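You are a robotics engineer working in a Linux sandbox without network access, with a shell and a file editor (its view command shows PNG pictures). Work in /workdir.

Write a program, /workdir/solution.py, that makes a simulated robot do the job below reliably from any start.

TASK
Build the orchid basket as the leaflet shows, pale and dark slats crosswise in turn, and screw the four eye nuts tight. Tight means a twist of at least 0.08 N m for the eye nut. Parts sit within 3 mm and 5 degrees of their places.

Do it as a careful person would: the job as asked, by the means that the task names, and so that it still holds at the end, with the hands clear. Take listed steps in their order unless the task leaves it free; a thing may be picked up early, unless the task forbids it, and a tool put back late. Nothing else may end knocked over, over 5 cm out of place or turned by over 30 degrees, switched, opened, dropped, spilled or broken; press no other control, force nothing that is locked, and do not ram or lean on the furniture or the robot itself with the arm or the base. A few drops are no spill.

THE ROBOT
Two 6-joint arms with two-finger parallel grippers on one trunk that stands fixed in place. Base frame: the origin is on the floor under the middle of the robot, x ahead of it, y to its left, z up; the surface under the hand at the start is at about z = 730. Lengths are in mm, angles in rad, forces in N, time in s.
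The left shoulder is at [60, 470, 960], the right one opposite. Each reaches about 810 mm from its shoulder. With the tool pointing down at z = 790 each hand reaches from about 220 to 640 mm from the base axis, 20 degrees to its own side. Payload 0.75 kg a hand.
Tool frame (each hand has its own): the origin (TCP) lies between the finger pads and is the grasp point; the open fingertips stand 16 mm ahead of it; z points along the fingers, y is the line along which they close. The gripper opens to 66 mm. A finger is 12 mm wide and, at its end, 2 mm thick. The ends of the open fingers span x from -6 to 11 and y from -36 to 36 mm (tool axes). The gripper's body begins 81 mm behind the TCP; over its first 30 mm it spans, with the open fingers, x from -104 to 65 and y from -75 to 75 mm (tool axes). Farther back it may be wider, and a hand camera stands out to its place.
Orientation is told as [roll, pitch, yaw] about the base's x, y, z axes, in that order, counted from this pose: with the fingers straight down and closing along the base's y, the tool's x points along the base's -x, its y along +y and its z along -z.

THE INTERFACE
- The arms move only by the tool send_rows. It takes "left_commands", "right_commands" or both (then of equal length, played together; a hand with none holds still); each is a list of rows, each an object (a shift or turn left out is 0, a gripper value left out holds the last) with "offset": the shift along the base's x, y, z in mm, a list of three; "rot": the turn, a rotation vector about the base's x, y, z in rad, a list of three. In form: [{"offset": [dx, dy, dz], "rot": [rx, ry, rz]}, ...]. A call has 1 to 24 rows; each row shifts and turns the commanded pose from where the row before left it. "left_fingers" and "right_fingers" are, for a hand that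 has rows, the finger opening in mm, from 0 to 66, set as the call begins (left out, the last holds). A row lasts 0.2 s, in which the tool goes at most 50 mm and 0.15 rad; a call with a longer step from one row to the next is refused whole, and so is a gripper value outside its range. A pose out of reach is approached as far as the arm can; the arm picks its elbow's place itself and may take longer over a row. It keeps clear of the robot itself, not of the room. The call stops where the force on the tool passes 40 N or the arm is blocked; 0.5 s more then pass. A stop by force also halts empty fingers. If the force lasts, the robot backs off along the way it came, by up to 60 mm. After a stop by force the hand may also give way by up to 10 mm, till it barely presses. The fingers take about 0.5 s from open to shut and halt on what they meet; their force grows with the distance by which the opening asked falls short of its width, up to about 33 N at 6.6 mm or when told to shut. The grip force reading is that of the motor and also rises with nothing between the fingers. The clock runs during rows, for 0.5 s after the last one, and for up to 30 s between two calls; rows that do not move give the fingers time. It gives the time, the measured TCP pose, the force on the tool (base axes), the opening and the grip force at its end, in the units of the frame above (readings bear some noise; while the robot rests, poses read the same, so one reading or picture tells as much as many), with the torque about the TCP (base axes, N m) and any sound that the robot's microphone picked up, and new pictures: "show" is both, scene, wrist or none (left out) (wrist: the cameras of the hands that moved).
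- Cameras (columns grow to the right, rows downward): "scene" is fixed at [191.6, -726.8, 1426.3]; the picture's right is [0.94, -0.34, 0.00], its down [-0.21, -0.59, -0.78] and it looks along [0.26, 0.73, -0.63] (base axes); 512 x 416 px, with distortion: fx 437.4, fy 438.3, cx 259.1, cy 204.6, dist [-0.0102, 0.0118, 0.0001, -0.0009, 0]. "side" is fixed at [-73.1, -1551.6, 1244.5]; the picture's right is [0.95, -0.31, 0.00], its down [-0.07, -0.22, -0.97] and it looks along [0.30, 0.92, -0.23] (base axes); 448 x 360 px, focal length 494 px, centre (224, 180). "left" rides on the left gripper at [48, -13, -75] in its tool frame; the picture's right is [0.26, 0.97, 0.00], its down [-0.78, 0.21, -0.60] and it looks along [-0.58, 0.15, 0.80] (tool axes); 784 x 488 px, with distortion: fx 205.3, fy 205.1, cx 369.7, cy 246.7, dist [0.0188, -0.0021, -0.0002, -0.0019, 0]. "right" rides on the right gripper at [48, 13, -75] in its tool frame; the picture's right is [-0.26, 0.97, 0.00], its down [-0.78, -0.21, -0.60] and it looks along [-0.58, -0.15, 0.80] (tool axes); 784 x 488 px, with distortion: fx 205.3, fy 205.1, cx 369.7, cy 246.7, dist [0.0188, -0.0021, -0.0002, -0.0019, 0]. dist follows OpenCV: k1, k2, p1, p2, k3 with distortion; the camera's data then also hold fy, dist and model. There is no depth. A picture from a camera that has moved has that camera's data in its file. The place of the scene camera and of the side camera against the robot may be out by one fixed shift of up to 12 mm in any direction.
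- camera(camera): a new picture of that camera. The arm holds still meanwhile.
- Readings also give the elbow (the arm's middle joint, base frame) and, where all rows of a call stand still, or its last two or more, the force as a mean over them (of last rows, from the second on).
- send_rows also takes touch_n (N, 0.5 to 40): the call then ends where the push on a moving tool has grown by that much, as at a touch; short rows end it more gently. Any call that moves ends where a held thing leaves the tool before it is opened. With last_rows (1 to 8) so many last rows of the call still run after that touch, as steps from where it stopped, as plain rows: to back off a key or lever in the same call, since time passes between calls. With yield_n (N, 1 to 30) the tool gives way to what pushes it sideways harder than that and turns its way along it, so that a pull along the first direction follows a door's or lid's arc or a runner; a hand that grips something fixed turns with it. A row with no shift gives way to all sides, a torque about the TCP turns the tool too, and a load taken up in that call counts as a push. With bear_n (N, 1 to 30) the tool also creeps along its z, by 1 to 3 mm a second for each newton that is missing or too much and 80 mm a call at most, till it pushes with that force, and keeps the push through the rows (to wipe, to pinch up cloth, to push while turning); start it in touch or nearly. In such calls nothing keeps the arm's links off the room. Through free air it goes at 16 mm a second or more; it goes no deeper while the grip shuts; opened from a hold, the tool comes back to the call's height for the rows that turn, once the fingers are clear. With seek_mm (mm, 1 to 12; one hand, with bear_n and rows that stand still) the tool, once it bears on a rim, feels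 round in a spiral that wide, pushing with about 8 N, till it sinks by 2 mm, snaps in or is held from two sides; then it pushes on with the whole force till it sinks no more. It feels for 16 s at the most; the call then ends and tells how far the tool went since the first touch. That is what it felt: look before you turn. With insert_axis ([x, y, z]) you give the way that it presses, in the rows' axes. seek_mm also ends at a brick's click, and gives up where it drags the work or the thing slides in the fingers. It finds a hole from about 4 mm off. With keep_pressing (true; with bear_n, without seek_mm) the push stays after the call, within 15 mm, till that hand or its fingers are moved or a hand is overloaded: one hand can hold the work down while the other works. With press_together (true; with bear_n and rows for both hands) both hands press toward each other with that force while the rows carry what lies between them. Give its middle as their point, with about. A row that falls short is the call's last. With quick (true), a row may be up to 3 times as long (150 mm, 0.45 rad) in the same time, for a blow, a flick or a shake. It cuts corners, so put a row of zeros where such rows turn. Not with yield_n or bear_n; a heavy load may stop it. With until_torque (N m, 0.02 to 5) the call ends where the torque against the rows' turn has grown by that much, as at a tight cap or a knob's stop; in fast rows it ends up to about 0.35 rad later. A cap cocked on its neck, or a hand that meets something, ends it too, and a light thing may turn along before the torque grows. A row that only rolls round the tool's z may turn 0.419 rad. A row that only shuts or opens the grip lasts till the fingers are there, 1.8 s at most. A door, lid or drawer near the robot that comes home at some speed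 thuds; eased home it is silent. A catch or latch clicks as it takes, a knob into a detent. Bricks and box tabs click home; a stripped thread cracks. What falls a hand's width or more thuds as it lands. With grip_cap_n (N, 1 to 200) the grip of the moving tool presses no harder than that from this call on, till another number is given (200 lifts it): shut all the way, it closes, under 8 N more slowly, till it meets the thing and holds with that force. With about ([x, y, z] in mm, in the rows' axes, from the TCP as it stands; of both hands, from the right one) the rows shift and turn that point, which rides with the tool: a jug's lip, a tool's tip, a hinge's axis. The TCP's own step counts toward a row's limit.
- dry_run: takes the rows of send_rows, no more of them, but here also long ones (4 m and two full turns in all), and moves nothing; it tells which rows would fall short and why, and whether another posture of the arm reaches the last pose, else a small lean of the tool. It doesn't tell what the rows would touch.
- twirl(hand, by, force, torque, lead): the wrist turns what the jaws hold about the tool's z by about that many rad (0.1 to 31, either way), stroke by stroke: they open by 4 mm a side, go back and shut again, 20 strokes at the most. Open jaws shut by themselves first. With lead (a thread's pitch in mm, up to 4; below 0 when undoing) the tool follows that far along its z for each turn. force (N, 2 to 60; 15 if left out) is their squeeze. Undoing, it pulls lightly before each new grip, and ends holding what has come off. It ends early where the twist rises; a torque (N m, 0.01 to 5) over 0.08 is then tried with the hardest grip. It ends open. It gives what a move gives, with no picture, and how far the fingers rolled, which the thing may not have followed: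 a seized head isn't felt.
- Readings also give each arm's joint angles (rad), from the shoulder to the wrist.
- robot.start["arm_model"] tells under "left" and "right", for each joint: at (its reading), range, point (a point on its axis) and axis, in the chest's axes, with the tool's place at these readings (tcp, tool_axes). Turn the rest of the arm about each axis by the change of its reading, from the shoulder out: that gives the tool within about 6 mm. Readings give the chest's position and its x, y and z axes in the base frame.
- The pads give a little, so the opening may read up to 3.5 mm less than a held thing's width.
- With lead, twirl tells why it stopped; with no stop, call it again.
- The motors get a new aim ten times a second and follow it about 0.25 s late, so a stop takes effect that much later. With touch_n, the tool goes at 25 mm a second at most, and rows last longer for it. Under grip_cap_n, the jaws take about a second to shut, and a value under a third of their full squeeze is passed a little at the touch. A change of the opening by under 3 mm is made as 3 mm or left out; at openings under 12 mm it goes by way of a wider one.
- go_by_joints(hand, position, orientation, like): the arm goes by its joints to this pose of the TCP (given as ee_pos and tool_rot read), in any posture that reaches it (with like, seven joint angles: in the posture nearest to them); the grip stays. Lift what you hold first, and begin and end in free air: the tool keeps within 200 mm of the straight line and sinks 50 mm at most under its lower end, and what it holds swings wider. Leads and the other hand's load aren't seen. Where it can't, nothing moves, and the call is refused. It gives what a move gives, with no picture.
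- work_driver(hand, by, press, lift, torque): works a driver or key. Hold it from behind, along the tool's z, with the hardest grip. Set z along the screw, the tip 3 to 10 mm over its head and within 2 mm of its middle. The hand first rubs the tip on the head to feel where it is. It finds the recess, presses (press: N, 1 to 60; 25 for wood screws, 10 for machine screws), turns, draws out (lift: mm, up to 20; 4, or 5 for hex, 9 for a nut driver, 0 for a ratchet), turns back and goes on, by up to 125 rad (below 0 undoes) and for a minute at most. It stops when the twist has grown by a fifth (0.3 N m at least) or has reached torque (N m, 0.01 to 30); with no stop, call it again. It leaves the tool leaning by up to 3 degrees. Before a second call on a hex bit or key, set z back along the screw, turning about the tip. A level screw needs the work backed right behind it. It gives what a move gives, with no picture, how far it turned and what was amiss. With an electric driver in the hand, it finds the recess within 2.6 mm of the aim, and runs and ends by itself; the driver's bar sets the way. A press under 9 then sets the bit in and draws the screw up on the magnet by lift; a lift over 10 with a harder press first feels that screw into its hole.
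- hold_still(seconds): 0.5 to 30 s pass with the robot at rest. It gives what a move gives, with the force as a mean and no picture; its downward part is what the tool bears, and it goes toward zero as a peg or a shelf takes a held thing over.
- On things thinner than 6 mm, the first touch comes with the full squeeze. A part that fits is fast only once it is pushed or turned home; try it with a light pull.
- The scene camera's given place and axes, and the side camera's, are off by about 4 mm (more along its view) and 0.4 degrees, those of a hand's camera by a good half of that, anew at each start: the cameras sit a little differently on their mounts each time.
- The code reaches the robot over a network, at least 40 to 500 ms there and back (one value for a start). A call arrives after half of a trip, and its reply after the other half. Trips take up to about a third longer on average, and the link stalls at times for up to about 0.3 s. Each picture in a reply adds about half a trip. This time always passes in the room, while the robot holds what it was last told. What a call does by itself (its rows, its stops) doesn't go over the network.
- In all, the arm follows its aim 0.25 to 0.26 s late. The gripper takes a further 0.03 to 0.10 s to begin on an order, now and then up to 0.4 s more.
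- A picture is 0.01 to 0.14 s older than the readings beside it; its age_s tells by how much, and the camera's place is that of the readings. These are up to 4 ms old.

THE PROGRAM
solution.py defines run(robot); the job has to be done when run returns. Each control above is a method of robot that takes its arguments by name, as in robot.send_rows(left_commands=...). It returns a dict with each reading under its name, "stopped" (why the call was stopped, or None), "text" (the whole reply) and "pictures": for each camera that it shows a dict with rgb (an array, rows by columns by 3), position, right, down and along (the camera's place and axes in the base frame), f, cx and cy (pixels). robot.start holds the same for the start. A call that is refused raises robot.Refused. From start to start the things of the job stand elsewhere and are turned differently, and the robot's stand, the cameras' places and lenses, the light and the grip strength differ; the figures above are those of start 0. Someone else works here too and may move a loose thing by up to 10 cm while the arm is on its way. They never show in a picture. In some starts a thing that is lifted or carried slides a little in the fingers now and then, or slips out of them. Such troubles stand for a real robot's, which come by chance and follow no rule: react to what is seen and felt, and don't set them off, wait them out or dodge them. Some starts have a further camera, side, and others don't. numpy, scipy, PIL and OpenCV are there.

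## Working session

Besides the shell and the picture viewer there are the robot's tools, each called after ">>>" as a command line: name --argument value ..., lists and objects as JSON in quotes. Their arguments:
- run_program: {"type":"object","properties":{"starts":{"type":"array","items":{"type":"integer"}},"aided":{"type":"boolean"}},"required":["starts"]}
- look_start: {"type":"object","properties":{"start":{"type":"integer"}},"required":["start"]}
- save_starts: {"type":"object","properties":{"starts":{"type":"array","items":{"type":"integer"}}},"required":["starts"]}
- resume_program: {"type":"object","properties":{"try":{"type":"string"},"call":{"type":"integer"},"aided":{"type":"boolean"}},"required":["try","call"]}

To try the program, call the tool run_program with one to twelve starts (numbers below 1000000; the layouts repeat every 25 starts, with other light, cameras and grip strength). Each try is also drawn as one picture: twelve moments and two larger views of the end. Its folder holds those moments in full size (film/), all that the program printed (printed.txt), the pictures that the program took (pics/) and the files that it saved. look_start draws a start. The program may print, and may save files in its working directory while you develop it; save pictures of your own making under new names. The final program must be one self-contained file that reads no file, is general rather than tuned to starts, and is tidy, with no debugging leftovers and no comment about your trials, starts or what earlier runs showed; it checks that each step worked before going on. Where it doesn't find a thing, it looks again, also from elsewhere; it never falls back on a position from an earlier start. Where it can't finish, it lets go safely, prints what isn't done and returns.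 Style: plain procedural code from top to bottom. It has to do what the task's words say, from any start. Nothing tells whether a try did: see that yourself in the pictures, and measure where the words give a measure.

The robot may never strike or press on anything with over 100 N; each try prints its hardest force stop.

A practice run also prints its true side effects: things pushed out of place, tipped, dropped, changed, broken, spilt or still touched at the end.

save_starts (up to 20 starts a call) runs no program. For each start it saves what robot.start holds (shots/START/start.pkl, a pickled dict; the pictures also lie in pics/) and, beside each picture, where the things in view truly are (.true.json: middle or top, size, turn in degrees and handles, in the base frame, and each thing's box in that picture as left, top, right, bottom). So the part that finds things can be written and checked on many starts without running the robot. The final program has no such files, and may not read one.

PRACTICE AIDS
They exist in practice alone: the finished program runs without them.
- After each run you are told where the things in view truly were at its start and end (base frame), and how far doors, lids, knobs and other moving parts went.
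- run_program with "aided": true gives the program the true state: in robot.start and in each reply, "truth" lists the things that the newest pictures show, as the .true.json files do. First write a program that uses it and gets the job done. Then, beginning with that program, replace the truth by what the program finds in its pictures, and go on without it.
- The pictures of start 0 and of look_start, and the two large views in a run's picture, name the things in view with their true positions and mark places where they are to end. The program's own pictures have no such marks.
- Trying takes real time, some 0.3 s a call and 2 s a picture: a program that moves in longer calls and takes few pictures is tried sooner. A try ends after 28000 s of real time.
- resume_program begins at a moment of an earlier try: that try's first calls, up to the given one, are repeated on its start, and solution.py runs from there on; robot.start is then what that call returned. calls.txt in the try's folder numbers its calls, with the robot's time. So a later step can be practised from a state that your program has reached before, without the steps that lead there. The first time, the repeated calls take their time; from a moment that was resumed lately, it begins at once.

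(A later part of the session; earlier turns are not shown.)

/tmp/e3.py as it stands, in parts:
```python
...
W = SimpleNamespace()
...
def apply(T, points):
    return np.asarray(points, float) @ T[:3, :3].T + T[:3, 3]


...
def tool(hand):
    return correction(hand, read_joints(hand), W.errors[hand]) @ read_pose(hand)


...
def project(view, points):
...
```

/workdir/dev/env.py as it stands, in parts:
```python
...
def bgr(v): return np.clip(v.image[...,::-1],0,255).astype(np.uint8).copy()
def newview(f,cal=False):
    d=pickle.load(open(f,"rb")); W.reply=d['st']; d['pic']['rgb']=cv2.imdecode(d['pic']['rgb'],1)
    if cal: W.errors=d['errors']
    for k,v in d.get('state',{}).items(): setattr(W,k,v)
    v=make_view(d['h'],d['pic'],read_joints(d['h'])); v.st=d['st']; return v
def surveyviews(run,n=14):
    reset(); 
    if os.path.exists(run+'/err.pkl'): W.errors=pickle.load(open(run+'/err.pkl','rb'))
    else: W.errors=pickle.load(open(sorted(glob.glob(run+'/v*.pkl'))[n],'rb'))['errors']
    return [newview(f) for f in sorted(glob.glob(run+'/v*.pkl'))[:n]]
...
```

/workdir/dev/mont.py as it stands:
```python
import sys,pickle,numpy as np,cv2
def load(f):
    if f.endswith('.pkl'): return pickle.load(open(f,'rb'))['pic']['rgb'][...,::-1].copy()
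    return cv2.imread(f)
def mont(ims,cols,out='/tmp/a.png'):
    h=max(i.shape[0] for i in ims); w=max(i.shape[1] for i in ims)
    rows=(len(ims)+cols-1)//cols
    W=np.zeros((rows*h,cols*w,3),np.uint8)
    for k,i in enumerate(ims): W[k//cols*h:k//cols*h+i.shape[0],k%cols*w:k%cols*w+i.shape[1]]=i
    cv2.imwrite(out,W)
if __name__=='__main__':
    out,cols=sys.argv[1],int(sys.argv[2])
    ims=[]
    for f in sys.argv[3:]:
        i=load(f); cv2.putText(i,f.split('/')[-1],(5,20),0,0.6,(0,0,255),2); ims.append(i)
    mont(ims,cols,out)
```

```bash
cd /workdir; cat runs/011_start9/printed.txt
```

```text
  go right [ 0.02 -0.47  2.3  -0.03  1.31  0.01] [ -3. -21.   6.  -3.  -5.  -3.] [-5.2  -3.96 -5.89 -3.15  1.92 -2.87] [ 1.17 -1.7   2.55]
  go left [-0.66  0.52  1.38  0.01  1.25 -0.7 ] [ 3. 21.  6.  3. -5.  3.] [ 0.01  2.32  8.87  3.59 -2.63  1.81] [-1.43  1.99 -3.62]
[v001 call 4 t=9]
slat [ 0.07  0.17 -0.05 -0.    0.37 -1.23] 1.0 [0.1  0.06 0.1  0.   0.   0.  ]
  go left [-0.66  0.71  1.47  0.01  0.97 -0.7 ] [ 3.   21.    6.    0.73 -5.    1.4 ] [-0.54 -4.86  7.83  5.46 -8.19  1.44] [0.08 0.75 0.45]
  settle [ 0.14  1.39 -1.56] [ 2.96  5.65 -4.84 -1.65  7.26  7.13]
  settle [-0.83  0.18 -0.45] [-1.32 -1.98  5.8   1.56 -5.14 -3.14]
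down [ 1.25  0.2   0.12 -2.23  0.1  -1.16] (array([ 1.7, -0.7,  4. ]), array([0.14, 0.22, 0.02]), 30.0, 0.0)
closed [ 1.44 -0.28  0.52 -1.29  0.08 -3.16] (array([-3.4,  1.7,  6.8]), array([0.  , 0.2 , 0.01]), 14.9, 33.3)
  go left [-0.66  0.68  1.47  0.01  1.   -0.7 ] [  0.15 -21.     0.39   2.74   5.     0.38] [-0.25  4.63 -6.54  1.27  9.8  -2.34] [-0.21  0.31 -0.62]
[v002 call 12 t=19]
(array([-1.7,  0.3, -5.5]), array([-0.11, -0.27,  0.  ]), 14.8, 33.3)
in hand [-1.01 -0.35  0.37  4.92 -5.62  8.03] 0.9339622641509434 [0.05 0.04 0.14 0.   0.   0.  ]
held [ 0.42 -0.17  0.9   3.62 -5.7   4.88]
  go left [-0.66  0.52  1.38  0.01  1.25 -0.7 ] [  0.3  -21.    -6.     3.     5.     0.59] [ 1.04  0.31 -2.45 -0.11  0.8  -0.15] [0.73 0.06 0.54]
[[  1.    -0.     0.   439.74]
 [  0.     1.    -0.   102.78]
 [ -0.     0.     1.   738.97]
 [  0.     0.     0.     1.  ]]
  go left [-0.83  0.67  1.1   0.    1.39 -0.87] [-3.   21.   -6.   -2.75  5.   -3.  ] [ 0.27 -0.25 -0.6  -2.54 -0.73  2.03] [-0.01 -0.47  0.3 ]
[v003 call 14 t=23]
in hand [ 0.06 -0.27  0.29  2.77  5.51  0.85] 0.9595959595959596 [0.05 0.05 0.13 0.   0.   0.  ]
base [ 0.01 -0.03  0.    0.26 -0.12  1.12] 0.923728813559322 [0.08 0.07 0.1  0.   0.   0.  ]
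  settle [-0.25  0.09 -0.68 -0.26  1.18 -0.75] [ 0.56 -1.16  4.49 -1.   -3.63 -6.71]
  settle [-0.46  0.1   0.04 -0.46 -0.11  0.25] [-1.13 -1.97  3.14  1.29 -2.09 -0.08]
OFF (0, 0) down [-71.88  -0.1   -3.41  72.12  -0.15  -3.07] (array([ 3.2, -2.5,  4.1]), array([0.2 , 0.23, 0.02]), 14.8, 33.1)
OFF (0, 0) down [-72.01  -0.34  -9.01  71.98  -0.37  -8.66] (array([ 1.5, -0.9,  4.2]), array([0.2 , 0.19, 0.04]), 14.8, 33.4)
[v004 call 21 t=30]
in hand [-0.03 -0.04 -0.36  2.32  1.72 -1.84] 0.9705882352941176 [0.05 0.04 0.13 0.   0.   0.  ]
base [ 0.01  0.14  0.04  0.18 -0.18  0.75] 0.9219858156028369 [0.06 0.05 0.09 0.   0.   0.  ]
  go left [-0.81  0.6   1.22  0.01  1.33 -0.84] [ -0.57 -19.16  -6.    -0.77   5.    -0.82] [ -1.79   7.73 -12.11   0.73   9.14  -2.95] [ 0.15 -1.23 -0.44]
  go left [-0.83  0.66  1.11  0.01  1.37 -0.87] [-3.   21.   -6.   -0.38  5.   -3.  ] [-2.29 -0.67 -0.31 -0.55 -1.12 -2.72] [-0.74 -1.12  0.44]
[v005 call 23 t=34]
in hand [ 0.41  0.01 -0.11  2.34  2.35 -2.14] 0.9191919191919192 [0.05 0.05 0.13 0.   0.   0.  ]
base [ 1.09  1.4   0.    0.26 -0.13  7.46] 0.9327731092436975 [0.08 0.07 0.1  0.   0.   0.  ]
  settle [-0.24  0.48  0.17 -0.23 -0.37 -0.19] [ 0.6   0.25 -0.7  -1.71  2.48  7.05]
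  settle [ 0.09 -0.72 -0.34  0.08 -0.27 -0.01] [-1.03  0.    0.79  0.85 -3.51 -4.39]
  settle [ 0.27 -0.11 -0.11  0.27  0.33 -0.21] [ 0.45  1.31 -1.87 -0.16  1.32 -2.58]
OFF (0, 1) down [-72.01   0.73  -2.6   71.99   1.2   -2.4 ] (array([ 1.4, -1.9,  4.1]), array([0.14, 0.25, 0.02]), 14.8, 33.1)
OFF (0, 1) down [-71.98   0.41  -9.01  72.02   0.9   -9.1 ] (array([ 1.6, -2.1,  4.3]), array([ 0.18,  0.21, -0.02]), 14.8, 33.2)
[v006 call 32 t=43]
in hand [-0.39 -0.15  0.18  2.08  0.01 -2.58] 0.9313725490196079 [0.05 0.04 0.13 0.   0.   0.  ]
base [ 0.3   0.59  0.08  0.33  0.17 -0.15] 0.9357142857142857 [0.06 0.05 0.09 0.   0.   0.  ]
  go left [-0.81  0.59  1.24  0.01  1.31 -0.85] [ -1.43 -21.    -6.     3.     5.    -0.23] [-0.21 -2.78  0.56  2.02  1.02 -3.27] [0.1  0.35 1.24]
  go left [-0.84  0.65  1.13  0.01  1.36 -0.89] [-3.   21.   -6.    1.53  5.   -3.  ] [ 0.19 -0.32 -4.54  0.07  5.27  0.14] [ 0.24 -0.06  1.48]
[v007 call 34 t=46]
in hand [-0.33 -0.05 -0.09  2.24 -5.31 -2.06] 0.9714285714285714 [0.06 0.05 0.15 0.   0.   0.  ]
base [ 2.1   1.66 -0.    0.09 -0.17  2.68] 0.9173553719008265 [0.08 0.07 0.1  0.   0.   0.  ]
  settle [ 0.32  0.41  0.47  0.32 -0.11  0.29] [ 0.77  1.1  -3.42  0.02  4.09  4.39]
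  settle [-0.34 -0.6  -0.42 -0.36  0.46 -0.34] [-1.74  1.19 -0.79  2.22  0.83 -9.8 ]
  settle [-0.45  0.15 -0.52 -0.45 -0.09 -0.42] [-1.49  0.29  1.17  2.27 -0.24 -0.57]
OFF (0, -1.5) down [-71.75  -1.75  -0.89  72.25  -1.96  -0.19] (array([ 6.1, -6.8, 14.5]), array([ 0.28,  0.48, -0.01]), 14.8, 33.1)
OFF (0, -1.5) down [-71.62  -2.    -1.11  72.37  -2.2    0.05] (array([ 4.9, -2.5, 18.3]), array([0.37, 0.47, 0.  ]), 14.8, 32.6)
[v008 call 43 t=55]
in hand [ 0.09 -0.32 -0.15  2.13 10.74 -3.73] 0.9705882352941176 [0.05 0.04 0.13 0.   0.   0.  ]
base [ 0.17  0.02  0.03 -0.01 -0.2  -0.67] 0.934640522875817 [0.06 0.05 0.09 0.   0.   0.  ]
  go left [-0.81  0.59  1.24 -0.    1.32 -0.86] [-2.12 -5.28 -6.    0.75  5.   -3.  ] [-1.84 12.91 -1.75  1.68  4.92 -0.03] [-1.39  0.62 -6.04]
  go left [-0.83  0.64  1.14 -0.    1.36 -0.89] [-3.   21.   -6.   -1.26  5.   -3.  ] [-2.66 -6.21  8.4   1.67 -0.66  1.57] [-1.94  0.61  0.77]
[v009 call 45 t=58]
in hand [ 0.18 -0.2  -0.26  1.88  9.91 -2.43] 0.9519230769230769 [0.05 0.04 0.13 0.   0.   0.  ]
base [-0.18 -0.02 -0.04  0.01 -0.25 -0.12] 0.9485294117647058 [0.07 0.07 0.09 0.   0.   0.  ]
  settle [ 0.12 -0.17 -0.22  0.13 -1.01  0.08] [-0.34 -0.87  1.99 -0.24 -4.43  5.61]
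  settle [ 0.12 -0.33  0.06  0.1   0.83  0.04] [-0.51  1.52 -2.95  1.66  3.31 -9.14]
  settle [-0.23  0.69 -0.64 -0.23  0.13 -0.93] [ 0.62  0.78  1.16 -0.65  0.4   4.69]
  settle [-0.15  0.31  0.08 -0.17  1.06  0.11] [ 1.44 -3.93  6.7  -2.45 -5.49 -2.92]
  settle [ 0.34 -0.45  0.38  0.34  0.    0.67] [-0.46 -0.23 -1.25  1.2  -0.26 -3.95]
OFF (1.5, 0) down [-70.21  -1.03  -1.18  73.79  -0.26  -0.61] (array([ 5.2, -4.9, 12.5]), array([0.23, 0.5 , 0.05]), 14.8, 33.4)
OFF (1.5, 0) down [-69.95  -1.1   -1.71  74.04  -0.18  -0.68] (array([ 3.9, -2.8, 18.5]), array([0.35, 0.41, 0.06]), 14.8, 33.1)
[v010 call 58 t=71]
in hand [-0.25  0.13 -0.62  1.89 22.21  0.49] 0.9514563106796117 [0.05 0.04 0.14 0.   0.   0.  ]
base [ 0.42 -0.08  0.03  0.16 -0.11 -0.58] 0.9539473684210527 [0.06 0.05 0.09 0.   0.   0.  ]
  go left [-0.81  0.58  1.25  0.01  1.3  -0.86] [-2.8  -6.63 -6.    2.08  5.    3.  ] [-1.   16.89 -5.81  0.48  3.43  1.26] [-0.46 -0.1  -6.89]
  go left [-0.84  0.64  1.15  0.01  1.35 -0.89] [-3.  21.  -6.   1.6  5.  -3. ] [ 3.05 -2.13  7.84  1.42 -7.81  7.52] [ 1.12  1.58 -1.18]
[v011 call 60 t=75]
in hand [ 0.1   0.07 -0.32  1.8  22.84  0.26] 0.9142857142857143 [0.05 0.04 0.14 0.   0.   0.  ]
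base [-0.01 -0.28 -0.04 -0.01 -0.42 -0.84] 0.9568345323741008 [0.07 0.07 0.09 0.   0.   0.  ]
  settle [-0.55 -0.06  0.53 -0.55 -0.16  0.26] [-0.33 -0.89 -0.08 -1.68  2.02  0.94]
  settle [ 0.3  -0.26 -0.19  0.3  -0.08  0.28] [-0.32 -1.36  2.62  1.1  -4.92 -2.05]
OFF (0, 2) down [-71.82   1.7   -3.48  72.18   1.48  -3.01] (array([ 2.3, -1.7,  4.1]), array([0.2 , 0.25, 0.  ]), 14.8, 32.8)
OFF (0, 2) down [-72.07   1.47  -9.47  71.92   1.28  -9.  ] (array([ 2. , -2.3,  4.4]), array([0.15, 0.23, 0.03]), 14.8, 33.1)
[v012 call 67 t=82]
in hand [-0.26  0.23 -0.02  1.61  1.24 -0.41] 0.9019607843137255 [0.04 0.04 0.13 0.   0.   0.  ]
base [ 0.42  0.51  0.11 -0.03  0.35  0.48] 0.9455782312925171 [0.06 0.05 0.09 0.   0.   0.  ]
  go left [-0.81  0.56  1.29  0.02  1.27 -0.87] [ -1.58 -19.58  -6.     1.71   5.    -2.26] [-1.85  0.4  -5.66  2.54  8.17 -4.28] [-0.33 -0.27  1.41]
  go left [-0.84  0.63  1.18  0.02  1.32 -0.9 ] [-3.   21.   -6.    1.19  5.   -3.  ] [-0.2  -3.6   0.27  0.7   4.99 -0.59] [-0.52  0.64  1.76]
[v013 call 69 t=85]
in hand [-0.07  0.   -0.07  2.08 -2.78 -0.19] 0.9238095238095239 [0.05 0.05 0.15 0.   0.   0.  ]
base [ 2.75  2.12 -0.01  0.18 -0.26  2.01] 0.9448818897637795 [0.08 0.07 0.1  0.   0.   0.  ]
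  settle [ 0.35 -0.4  -0.07  0.35 -0.53  0.52] [-1.31 -0.36  0.32  3.08 -2.95 -1.57]
  settle [ 0.22 -0.25 -0.15  0.22 -0.22 -0.26] [ 0.61  0.92 -0.97 -1.73 -0.53  1.04]
OFF (-2, 0) down [-73.81   0.24  -0.65  70.18   0.28  -0.78] (array([ 4.2, -2.5, 11. ]), array([ 0.19,  0.5 , -0.03]), 14.8, 33.3)
OFF (-2, 0) down [-73.95   0.02  -8.73  70.05   0.1   -8.58] (array([ 3.3, -1.3,  4.1]), array([ 0.19,  0.22, -0.02]), 14.8, 32.5)
[v014 call 76 t=92]
in hand [-0.31  0.3  -0.    1.56  8.06 -1.11] 0.883495145631068 [0.04 0.04 0.14 0.   0.   0.  ]
base [0.13 1.5  0.08 0.14 0.15 5.9 ] 0.9290780141843972 [0.06 0.05 0.09 0.   0.   0.  ]
  go left [-0.82  0.55  1.31  0.02  1.26 -0.88] [ -3.   -21.    -6.    -0.67   5.    -0.4 ] [-0.21 -1.03 -2.78 -5.06  5.83 -0.31] [-0.98 -0.48  1.29]
  go left [-0.84  0.61  1.2   0.02  1.31 -0.9 ] [-3. 21. -6.  3.  5. -3.] [-2.3   0.71 -0.93  4.7  -1.42 -4.67] [ 0.14 -0.57 -0.09]
[v015 call 78 t=95]
in hand [-0.02 -0.28 -0.05  1.41  8.34 -1.74] 0.9052631578947369 [0.04 0.05 0.13 0.   0.   0.  ]
base [ 1.77  3.57 -0.02  0.35 -0.32  9.79] 0.928 [0.08 0.07 0.1  0.   0.   0.  ]
  settle [ 0.05  0.58 -0.14  0.06 -0.04 -0.74] [ 1.14  2.99 -4.24 -1.53  6.02  6.05]
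  settle [-0.16 -0.4  -0.01 -0.19  0.69 -0.01] [ 0.04 -1.16  2.07 -1.17 -2.24 -7.2 ]
  settle [ 0.55  0.02 -0.03  0.55  0.11  0.69] [-0.27 -2.23  3.36  2.85 -5.73 -1.97]
OFF (0, -2.5) down [-71.9   -2.75  -0.6   72.1   -2.79   0.43] (array([ 2.2, -1.5,  9. ]), array([ 0.27,  0.48, -0.01]), 14.8, 32.8)
OFF (0, -2.5) down [-71.69  -2.92  -0.91  72.3   -3.12   0.56] (array([ 1.3, -2.1, 19.5]), array([0.37, 0.53, 0.03]), 14.8, 33.1)
[v016 call 87 t=104]
in hand [-0.09  0.23 -0.1   2.   17.07 -2.66] 0.900990099009901 [0.04 0.04 0.12 0.   0.   0.  ]
base [ 0.45  0.1   0.07  0.14  0.16 -0.3 ] 0.9411764705882353 [0.06 0.05 0.09 0.   0.   0.  ]
  go left [-0.82  0.54  1.32  0.03  1.25 -0.9 ] [-1.28 -3.18 -6.   -1.5   5.    0.23] [-2.09 12.57  4.12  3.72  2.33 -3.8 ] [-1.97  1.65 -7.49]
  go left [-0.85  0.59  1.23  0.03  1.29 -0.92] [-3. 21. -6. -3.  5. -3.] [ 0.14 -8.04  8.36 -3.47 -0.4   1.34] [-1.6   0.93  1.65]
[v017 call 89 t=107]
in hand [-0.19  0.21 -0.22  1.44 12.82 -2.36] 0.912621359223301 [0.04 0.04 0.13 0.   0.   0.  ]
base [ 0.22  0.25 -0.03  0.02 -0.34  1.17] 0.9197080291970803 [0.07 0.07 0.09 0.   0.   0.  ]
  settle [ 0.24  0.    0.3   0.25 -0.41  0.19] [ 1.1  -0.35 -0.37 -2.45 -0.64  4.89]
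  settle [-0.34 -0.28  0.12 -0.36  0.6   0.26] [-0.95 -1.4   1.89  1.04 -1.13 -7.5 ]
  settle [0.26 0.32 0.42 0.25 0.63 0.58] [ 0.57 -1.49  0.96  0.81 -0.31 -1.87]
  settle [-0.23 -0.53  0.06 -0.24 -0.06  0.33] [-2.39  0.88 -2.06  3.79  2.25 -6.93]
OFF (0, 0) down [-71.95  -0.83  -0.56  72.05  -0.65   0.16] (array([ 3.1, -2.3,  9.8]), array([0.24, 0.5 , 0.05]), 14.8, 33.1)
OFF (0, 0) down [-71.31  -1.45  -3.86  72.68  -0.26  -2.4 ] (array([ 3.1, -0.1, 11.3]), array([0.28, 0.46, 0.15]), 14.8, 32.9)
[v018 call 100 t=118]
in hand [  0.64  -1.07   1.65   0.31  49.48 -17.63] 0.6521739130434783 [0.04 0.07 0.16 0.   0.   0.  ]
base [-0.33 -0.07  0.08 -0.02  0.13 -5.64] 0.9477124183006536 [0.06 0.05 0.09 0.   0.   0.  ]
STOP 101 stopped in row 2 (left hand): the force on the tool changed by as much as was asked; the commanded pose now lies on the row's line, as far along as the tool got
  go left [-0.82  0.6   1.41  0.04  1.1  -0.91] [-0.04 21.    6.   -2.27 -5.    3.  ] [ -1.95 -32.41 -16.74   6.35  27.67  -4.61] [ 2.47 -2.28 20.7 ]
100 [-69.45  -2.45  19.9   74.53  -2.32  22.59] (array([-4.7,  3.8, -2. ]), array([-0.24, -0.33, -0.05]), 14.8, 33.2)
[v019 call 102 t=121]
[v020 call 104 t=124]
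  go left [-0.82  0.52  1.33  0.03  1.26 -0.9 ] [  2.91 -21.    -6.    -3.     5.     3.  ] [ -1.74 -13.29 -22.78   1.64  14.18  -6.13] [ 2.5  -3.47 13.34]
[v021 call 105 t=126]
```

```bash
cd /workdir; cat > /tmp/t8.py <<'E'
exec(open('/workdir/dev/env.py').read())
v=newview('runs/011_start9/v001.pkl',True); print(v.st['left_grip_width'])
v2=newview('runs/011_start9/v004.pkl',True)
vs=surveyviews('runs/008_start9'); v3=vs[10]
ims=[]
for v,w in((v3,66),(v,30),(v2,16)):
    W.reply=v.st; T=tool('left'); k=4
    im=cv2.resize(np.clip(bgr(v).astype(float)*2,0,255).astype(np.uint8),None,fx=k,fy=k,interpolation=cv2.INTER_CUBIC)
    f=lambda p:(int((p[0]+.5)*k),int((p[1]+.5)*k))
    for s in(-1,1):
        for x in(-20,-10,0,10,20):
            for z in(16,10,0,-10,-20,-30,-40):
                p=project(v,apply(T,[x,s*w/2,z])); cv2.circle(im,f(p),3,(0,0,255) if x==0 else (255,0,0) if z==16 else (0,255,0),-1)
    ims.append(im[160*k:360*k,250*k:520*k])
mont(ims,2)
E
python3 /tmp/t8.py
```

```text
30.0
```

View /tmp/a.png

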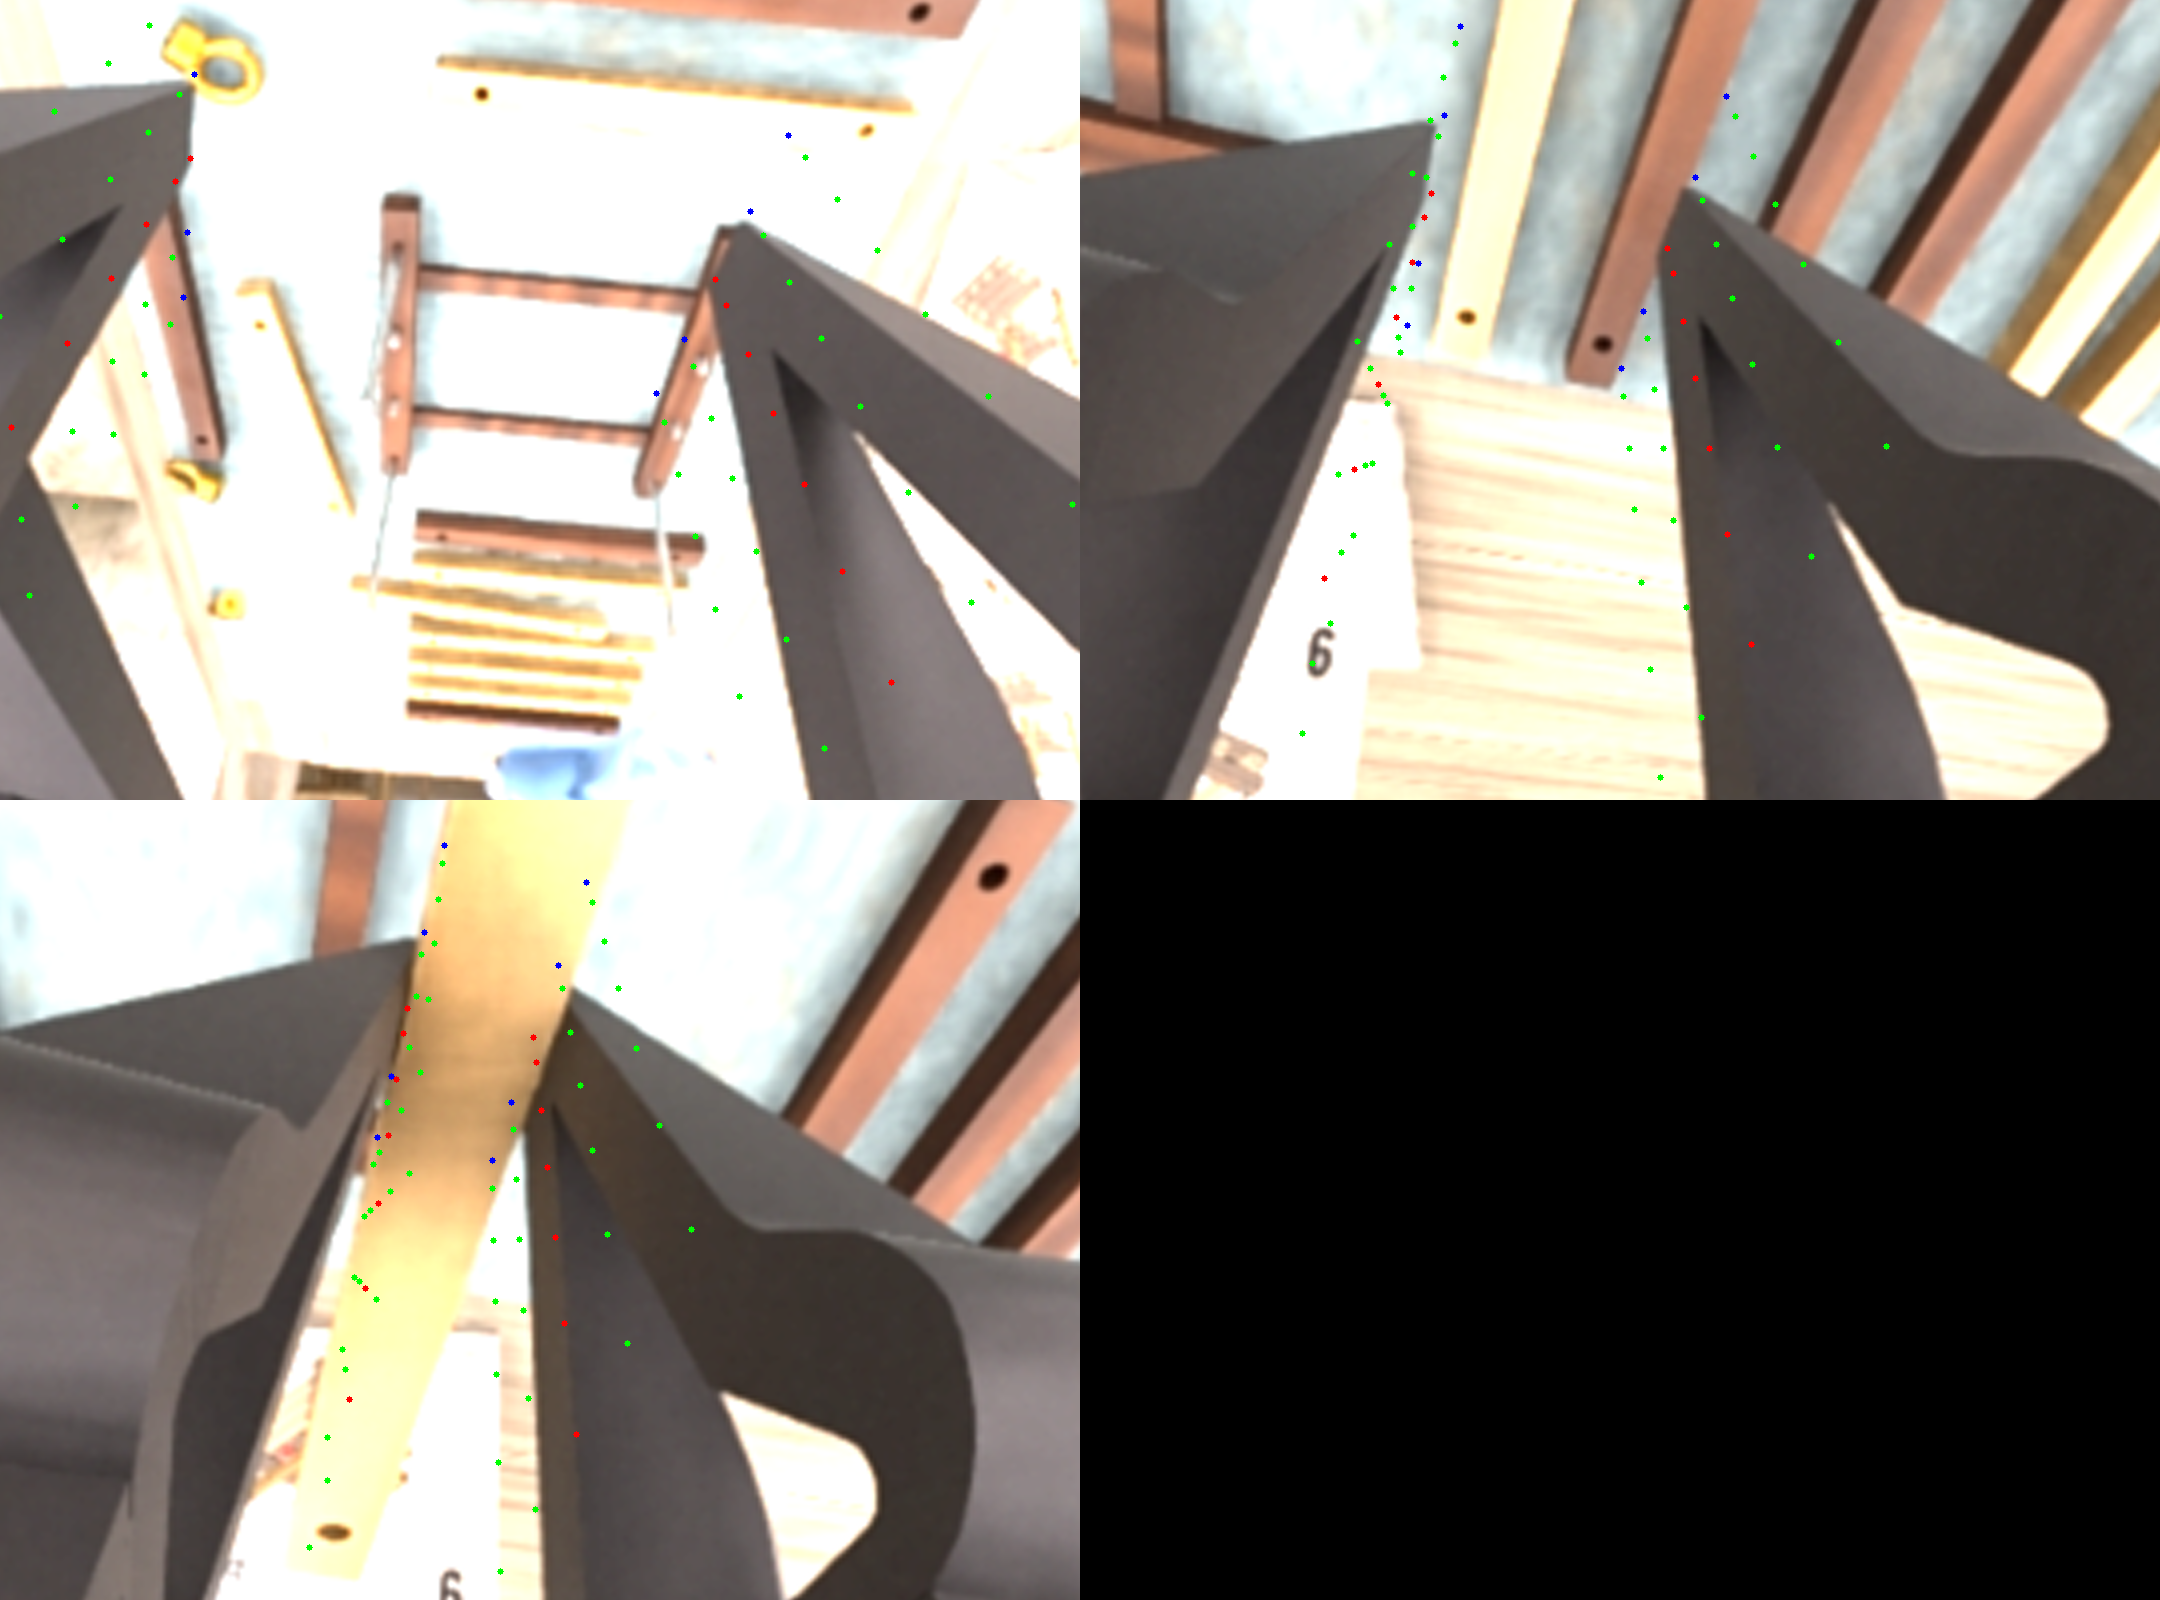

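```bash
cd /workdir; ls; ls src dev runs; wc -l src/*; cat src/p0_debug.py src/p1_core.py src/p1b_move.py
```

```text
dev
pics
plotlay.py
runs
shots
show_truth.py
solution.py
src
start0
dev:
build.py
calfit.py
e1.py
e2.py
e3.py
env.py
lib0.py
mont.py
plot.py
s9.py
state.py
vis0.py

runs:
003_start0
004_start0
005_start2
005_start27
006_start4
007_start4
008_start0
008_start20
008_start3
008_start9
009_start0
010_start9
011_start9

src:
p0_debug.py
p1_core.py
p1b_move.py
p2_cal.py
p3_see.py
p6_job.py
   10 src/p0_debug.py
  117 src/p1_core.py
  118 src/p1b_move.py
  140 src/p2_cal.py
  345 src/p3_see.py
   39 src/p6_job.py
  769 total
import pickle as _pk, time as _time


def keep(hand, tag=''):
    W.shots += 1
    picture = dict(W.reply['pictures'][hand])
    picture['rgb'] = cv2.imencode('.png', np.ascontiguousarray(picture['rgb']))[1]
    _pk.dump(dict(h=hand, pic=picture, st={k: v for k, v in W.reply.items() if k not in ('pictures', 'text')},
                  errors=W.errors, call=W.calls, state={k: v for k, v in vars(W).items() if k in ('things', 'base', 'held', 'built', 'mount', 'mat')}), open('v%03d.pkl' % W.shots, 'wb'))
    print('[v%03d call %d t=%.0f]' % (W.shots, W.calls, W.reply['time_s']))
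"""Builds the orchid basket and screws its four eye nuts tight.

Both hand cameras survey the mat, and its texture serves to calibrate the arms.
The base is set where the left hand reaches all of it; the right hand passes the
far parts over. Lengths are in mm, angles in rad, poses are 4 x 4 matrices.
"""
from types import SimpleNamespace

import cv2
import numpy as np
from scipy.optimize import least_squares
from scipy.spatial.transform import Rotation

HANDS = ('left', 'right')
SHOULDER = {'left': np.array([60., 470, 960]), 'right': np.array([60., -470, 960])}
JOINT_SIGN = {'left': np.array([-1, 1, 1, -1, 1, -1]), 'right': np.ones(6)}
UPPER_ARM, FOREARM, HAND, ELBOW_BEND = 305.94, 300., 200., 0.1974
DOWN = np.diag([-1., 1, -1, 1])
MAT_Z = 739.

W = SimpleNamespace()


class Trouble(Exception):
    """A step did not work."""


# ---------------------------------------------------------------- geometry

def rot(x=0., y=0., z=0.):
    T = np.eye(4)
    T[:3, :3] = cv2.Rodrigues(np.array([x, y, z], float))[0]
    return T


def shift(x=0., y=0., z=0.):
    T = np.eye(4)
    T[:3, 3] = x, y, z
    return T


def lying(x, y, z, yaw):
    return shift(x, y, z) @ rot(z=yaw)


def inv(T):
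    out = np.eye(4)
    out[:3, :3] = T[:3, :3].T
    out[:3, 3] = -T[:3, :3].T @ T[:3, 3]
    return out


def apply(T, points):
    return np.asarray(points, float) @ T[:3, :3].T + T[:3, 3]


def turn_of(T):
    return Rotation.from_matrix(T[:3, :3]).as_rotvec()


def yaw_of(T):
    return np.arctan2(T[1, 0], T[0, 0])


def wrap(angle, period=2 * np.pi):
    return (angle + period / 2) % period - period / 2


def norm(v):
    return np.linalg.norm(v, axis=-1)


# ---------------------------------------------------------------- arm model

def forward(hand, q):
    return (shift(*SHOULDER[hand]) @ rot(z=q[0]) @ rot(y=q[1] + ELBOW_BEND) @ shift(z=UPPER_ARM)
            @ rot(y=q[2] - ELBOW_BEND) @ shift(z=FOREARM) @ rot(z=q[3]) @ rot(y=q[4]) @ rot(z=q[5])
            @ shift(z=HAND))


def inverse(hand, T):
    wrist = T[:3, 3] - HAND * T[:3, 2] - SHOULDER[hand]
    d = min(norm(wrist), UPPER_ARM + FOREARM - 0.1)
    heading = np.arctan2(wrist[1], wrist[0])
    lift = (np.arctan2(np.hypot(wrist[0], wrist[1]), wrist[2]) - ELBOW_BEND
            - np.arccos((UPPER_ARM ** 2 + d * d - FOREARM ** 2) / (2 * UPPER_ARM * d)))
    elbow = ELBOW_BEND + np.arccos((d * d - UPPER_ARM ** 2 - FOREARM ** 2) / (2 * UPPER_ARM * FOREARM))
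    rest = rot(y=-lift - elbow) @ rot(z=-heading) @ T
    roll = wrap(np.arctan2(rest[1, 2], rest[0, 2]), np.pi)
    rest = rot(z=-roll) @ rest
    return np.array([heading, lift, elbow, roll, np.arctan2(rest[0, 2], rest[2, 2]),
                     np.arctan2(rest[1, 0], rest[1, 1])])


def read_pose(hand):
    T = shift(*W.reply[hand + '_ee_pos'])
    T[:3, :3] = Rotation.from_euler('xyz', W.reply[hand + '_tool_rot']).as_matrix() @ DOWN[:3, :3]
    return T


def read_joints(hand):
    return np.delete(W.reply[hand + '_joint angles'], 2) * JOINT_SIGN[hand]


def correction(hand, q, errors):
    """Takes a pose as read to the true one; errors are six joint offsets and a shift."""
    return shift(*errors[6:9]) @ forward(hand, q + errors[:6]) @ inv(forward(hand, q))


def tool(hand):
    return correction(hand, read_joints(hand), W.errors[hand]) @ read_pose(hand)


def joints_for(hand, T):
    """The joint readings at which the tool truly stands at T."""
    errors = W.errors[hand]
    return inverse(hand, shift(*-errors[6:9]) @ T) - errors[:6]


# ---------------------------------------------------------------- moving

FRICTION = np.array([0.003, 0.021, 0.006, 0.003, 0.005, 0.003])
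RUN_UP = np.array([0.01, -0.045, -0.02, -0.015, 0.05, 0.02])


def hand_pose(x, y, z, yaw=0., lean=0.):
    """Fingers down, the camera's side facing away from yaw; a lean swings the fingertips toward yaw."""
    return lying(x, y, z, yaw) @ rot(y=-lean) @ DOWN


def reachable(hand, T, stretch=578):
    q = joints_for(hand, T)
    return (200 < norm(T[:3, 3] - HAND * T[:3, 2] - SHOULDER[hand]) < stretch and -1.2 < q[1] < 1.12
            and abs(q[3]) < 1.4 and -1.6 < q[4] < 2.1 and abs(q[5]) < 2.95)


def send(hand, path, fingers=None, **options):
    """Plays commanded poses, one a row; tells whether all were played."""
    if fingers is not None:
        options[hand + '_fingers'] = float(fingers)
    show = options.pop('show', None)
    for first in range(0, len(path), 24):
        rows = []
        for T in path[first:first + 24]:
            last, W.command[hand] = W.command[hand], T
            rows.append({'offset': (T[:3, 3] - last[:3, 3]).tolist(), 'rot': turn_of(T @ inv(last)).tolist()})
        if show and first + 24 >= len(path):
            options['show'] = show
        W.reply = W.robot.send_rows(**{hand + '_commands': rows}, **options)
        W.calls += 1  #D
        if W.reply['stopped']:
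            print('STOP', W.calls, W.reply['stopped'])  #D
            W.command[hand] = read_pose(hand)
            return False
    return True


def between(hand, start, end, speed):
    """Poses along the straight line, eased at both ends, with the wrist rolling within its range."""
    rolls = [inverse(hand, T)[5] for T in (start, end)]
    a, b = (T @ rot(z=-roll) for T, roll in zip((start, end), rolls))
    swing, way = turn_of(b @ inv(a)), end[:3, 3] - start[:3, 3]
    count = int(max(norm(way) / speed, (norm(swing) + abs(rolls[1] - rolls[0])) / 0.12) * 1.2) + 1
    pace = np.minimum(np.minimum(np.arange(count) + 0.6, np.arange(count)[::-1] + 0.6) / min(2.5, 0.15 * count + 0.5), 1)
    path = []
    for share in np.cumsum(pace) / pace.sum():
        T = rot(*swing * share) @ a @ rot(z=rolls[0] + (rolls[1] - rolls[0]) * share)
        T[:3, 3] = start[:3, 3] + way * share
        path.append(T)
    return path


def sag(q):
    """How far gravity pulls the joints off their command."""
    forearm = np.sin(q[1] + q[2])
    return np.array([0, 0.024 * np.sin(q[1] + ELBOW_BEND) + 0.011 * forearm, 0.008 * forearm, 0, 0, 0])


def go(hand, *poses, speed=40, rest=1, **options):
    """Moves the tool through these true poses, with the joints' friction allowed for."""
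    path, now = [], read_joints(hand)
    for T in poses:
        q = joints_for(hand, T)
        W.lag[hand] = np.clip(W.lag[hand] + q - now, -FRICTION, FRICTION)
        path += between(hand, path[-1] if path else W.command[hand], forward(hand, q - sag(q) + W.lag[hand]), speed)
        now = q
    done = send(hand, path + path[-1:] * rest, **options)
    print('  go', hand, q, W.lag[hand] * 1000, (inverse(hand, read_pose(hand)) - q) * 1000, tool(hand)[:3, 3] - T[:3, 3])  #D
    return done


def hop(hand, q):
    """A short move by the joints to these commanded angles, which repeats far better than rows do."""
    T = forward(hand, q)
    angles = Rotation.from_matrix(T[:3, :3] @ DOWN[:3, :3]).as_euler('xyz')
    W.calls += 1  #D
    W.reply = W.robot.go_by_joints(hand=hand, position=T[:3, 3].tolist(), orientation=angles.tolist(),
                                   like=np.insert(q * JOINT_SIGN[hand], 2, 0).tolist())
    if W.reply['stopped']: print('STOP hop', W.calls, W.reply['stopped'])  #D
    W.command[hand] = read_pose(hand) if W.reply['stopped'] else T


def step_to(hand, T):
    """A short move on from where the tool has settled."""
    hop(hand, joints_for(hand, T) + W.trim[hand])


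def settle(hand, T, tolerance, points=((0, 0, 0),)):
    """Brings these points of the tool over their places at T, always by the same run-up from above."""
    q = joints_for(hand, T)
    for attempt in range(7):
        hop(hand, q + W.trim[hand] + RUN_UP)
        hop(hand, q + W.trim[hand])
        gap = apply(tool(hand), points) - apply(T, points)
        error = inverse(hand, read_pose(hand)) - q
        print('  settle', gap.ravel(), error * 1000)  #D
        if norm(gap[:, :2]).max() < tolerance * (1 + 0.2 * attempt) and np.abs(gap[:, 2]).max() < 1.5:
            break
        W.trim[hand] = W.trim[hand] - np.clip(error, -0.03, 0.03) * (0.6 if attempt else 1)
    W.lag[hand] = -FRICTION * np.sign(RUN_UP)


def set_fingers(hand, width, **options):
    send(hand, [W.command[hand]] * 2, fingers=width, **options)
    return W.reply[hand + '_grip_width']


def look(hand, *poses, **options):
    """Goes through the poses, comes to rest and takes a picture."""
    if poses:
        go(hand, *poses, rest=4, show='wrist', **options)
    if not poses or hand not in (W.reply.get('pictures') or {}):
        send(hand, [W.command[hand]] * 2, show='wrist')
    keep(hand)  #D
    return make_view(hand, W.reply['pictures'][hand], read_joints(hand))
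```

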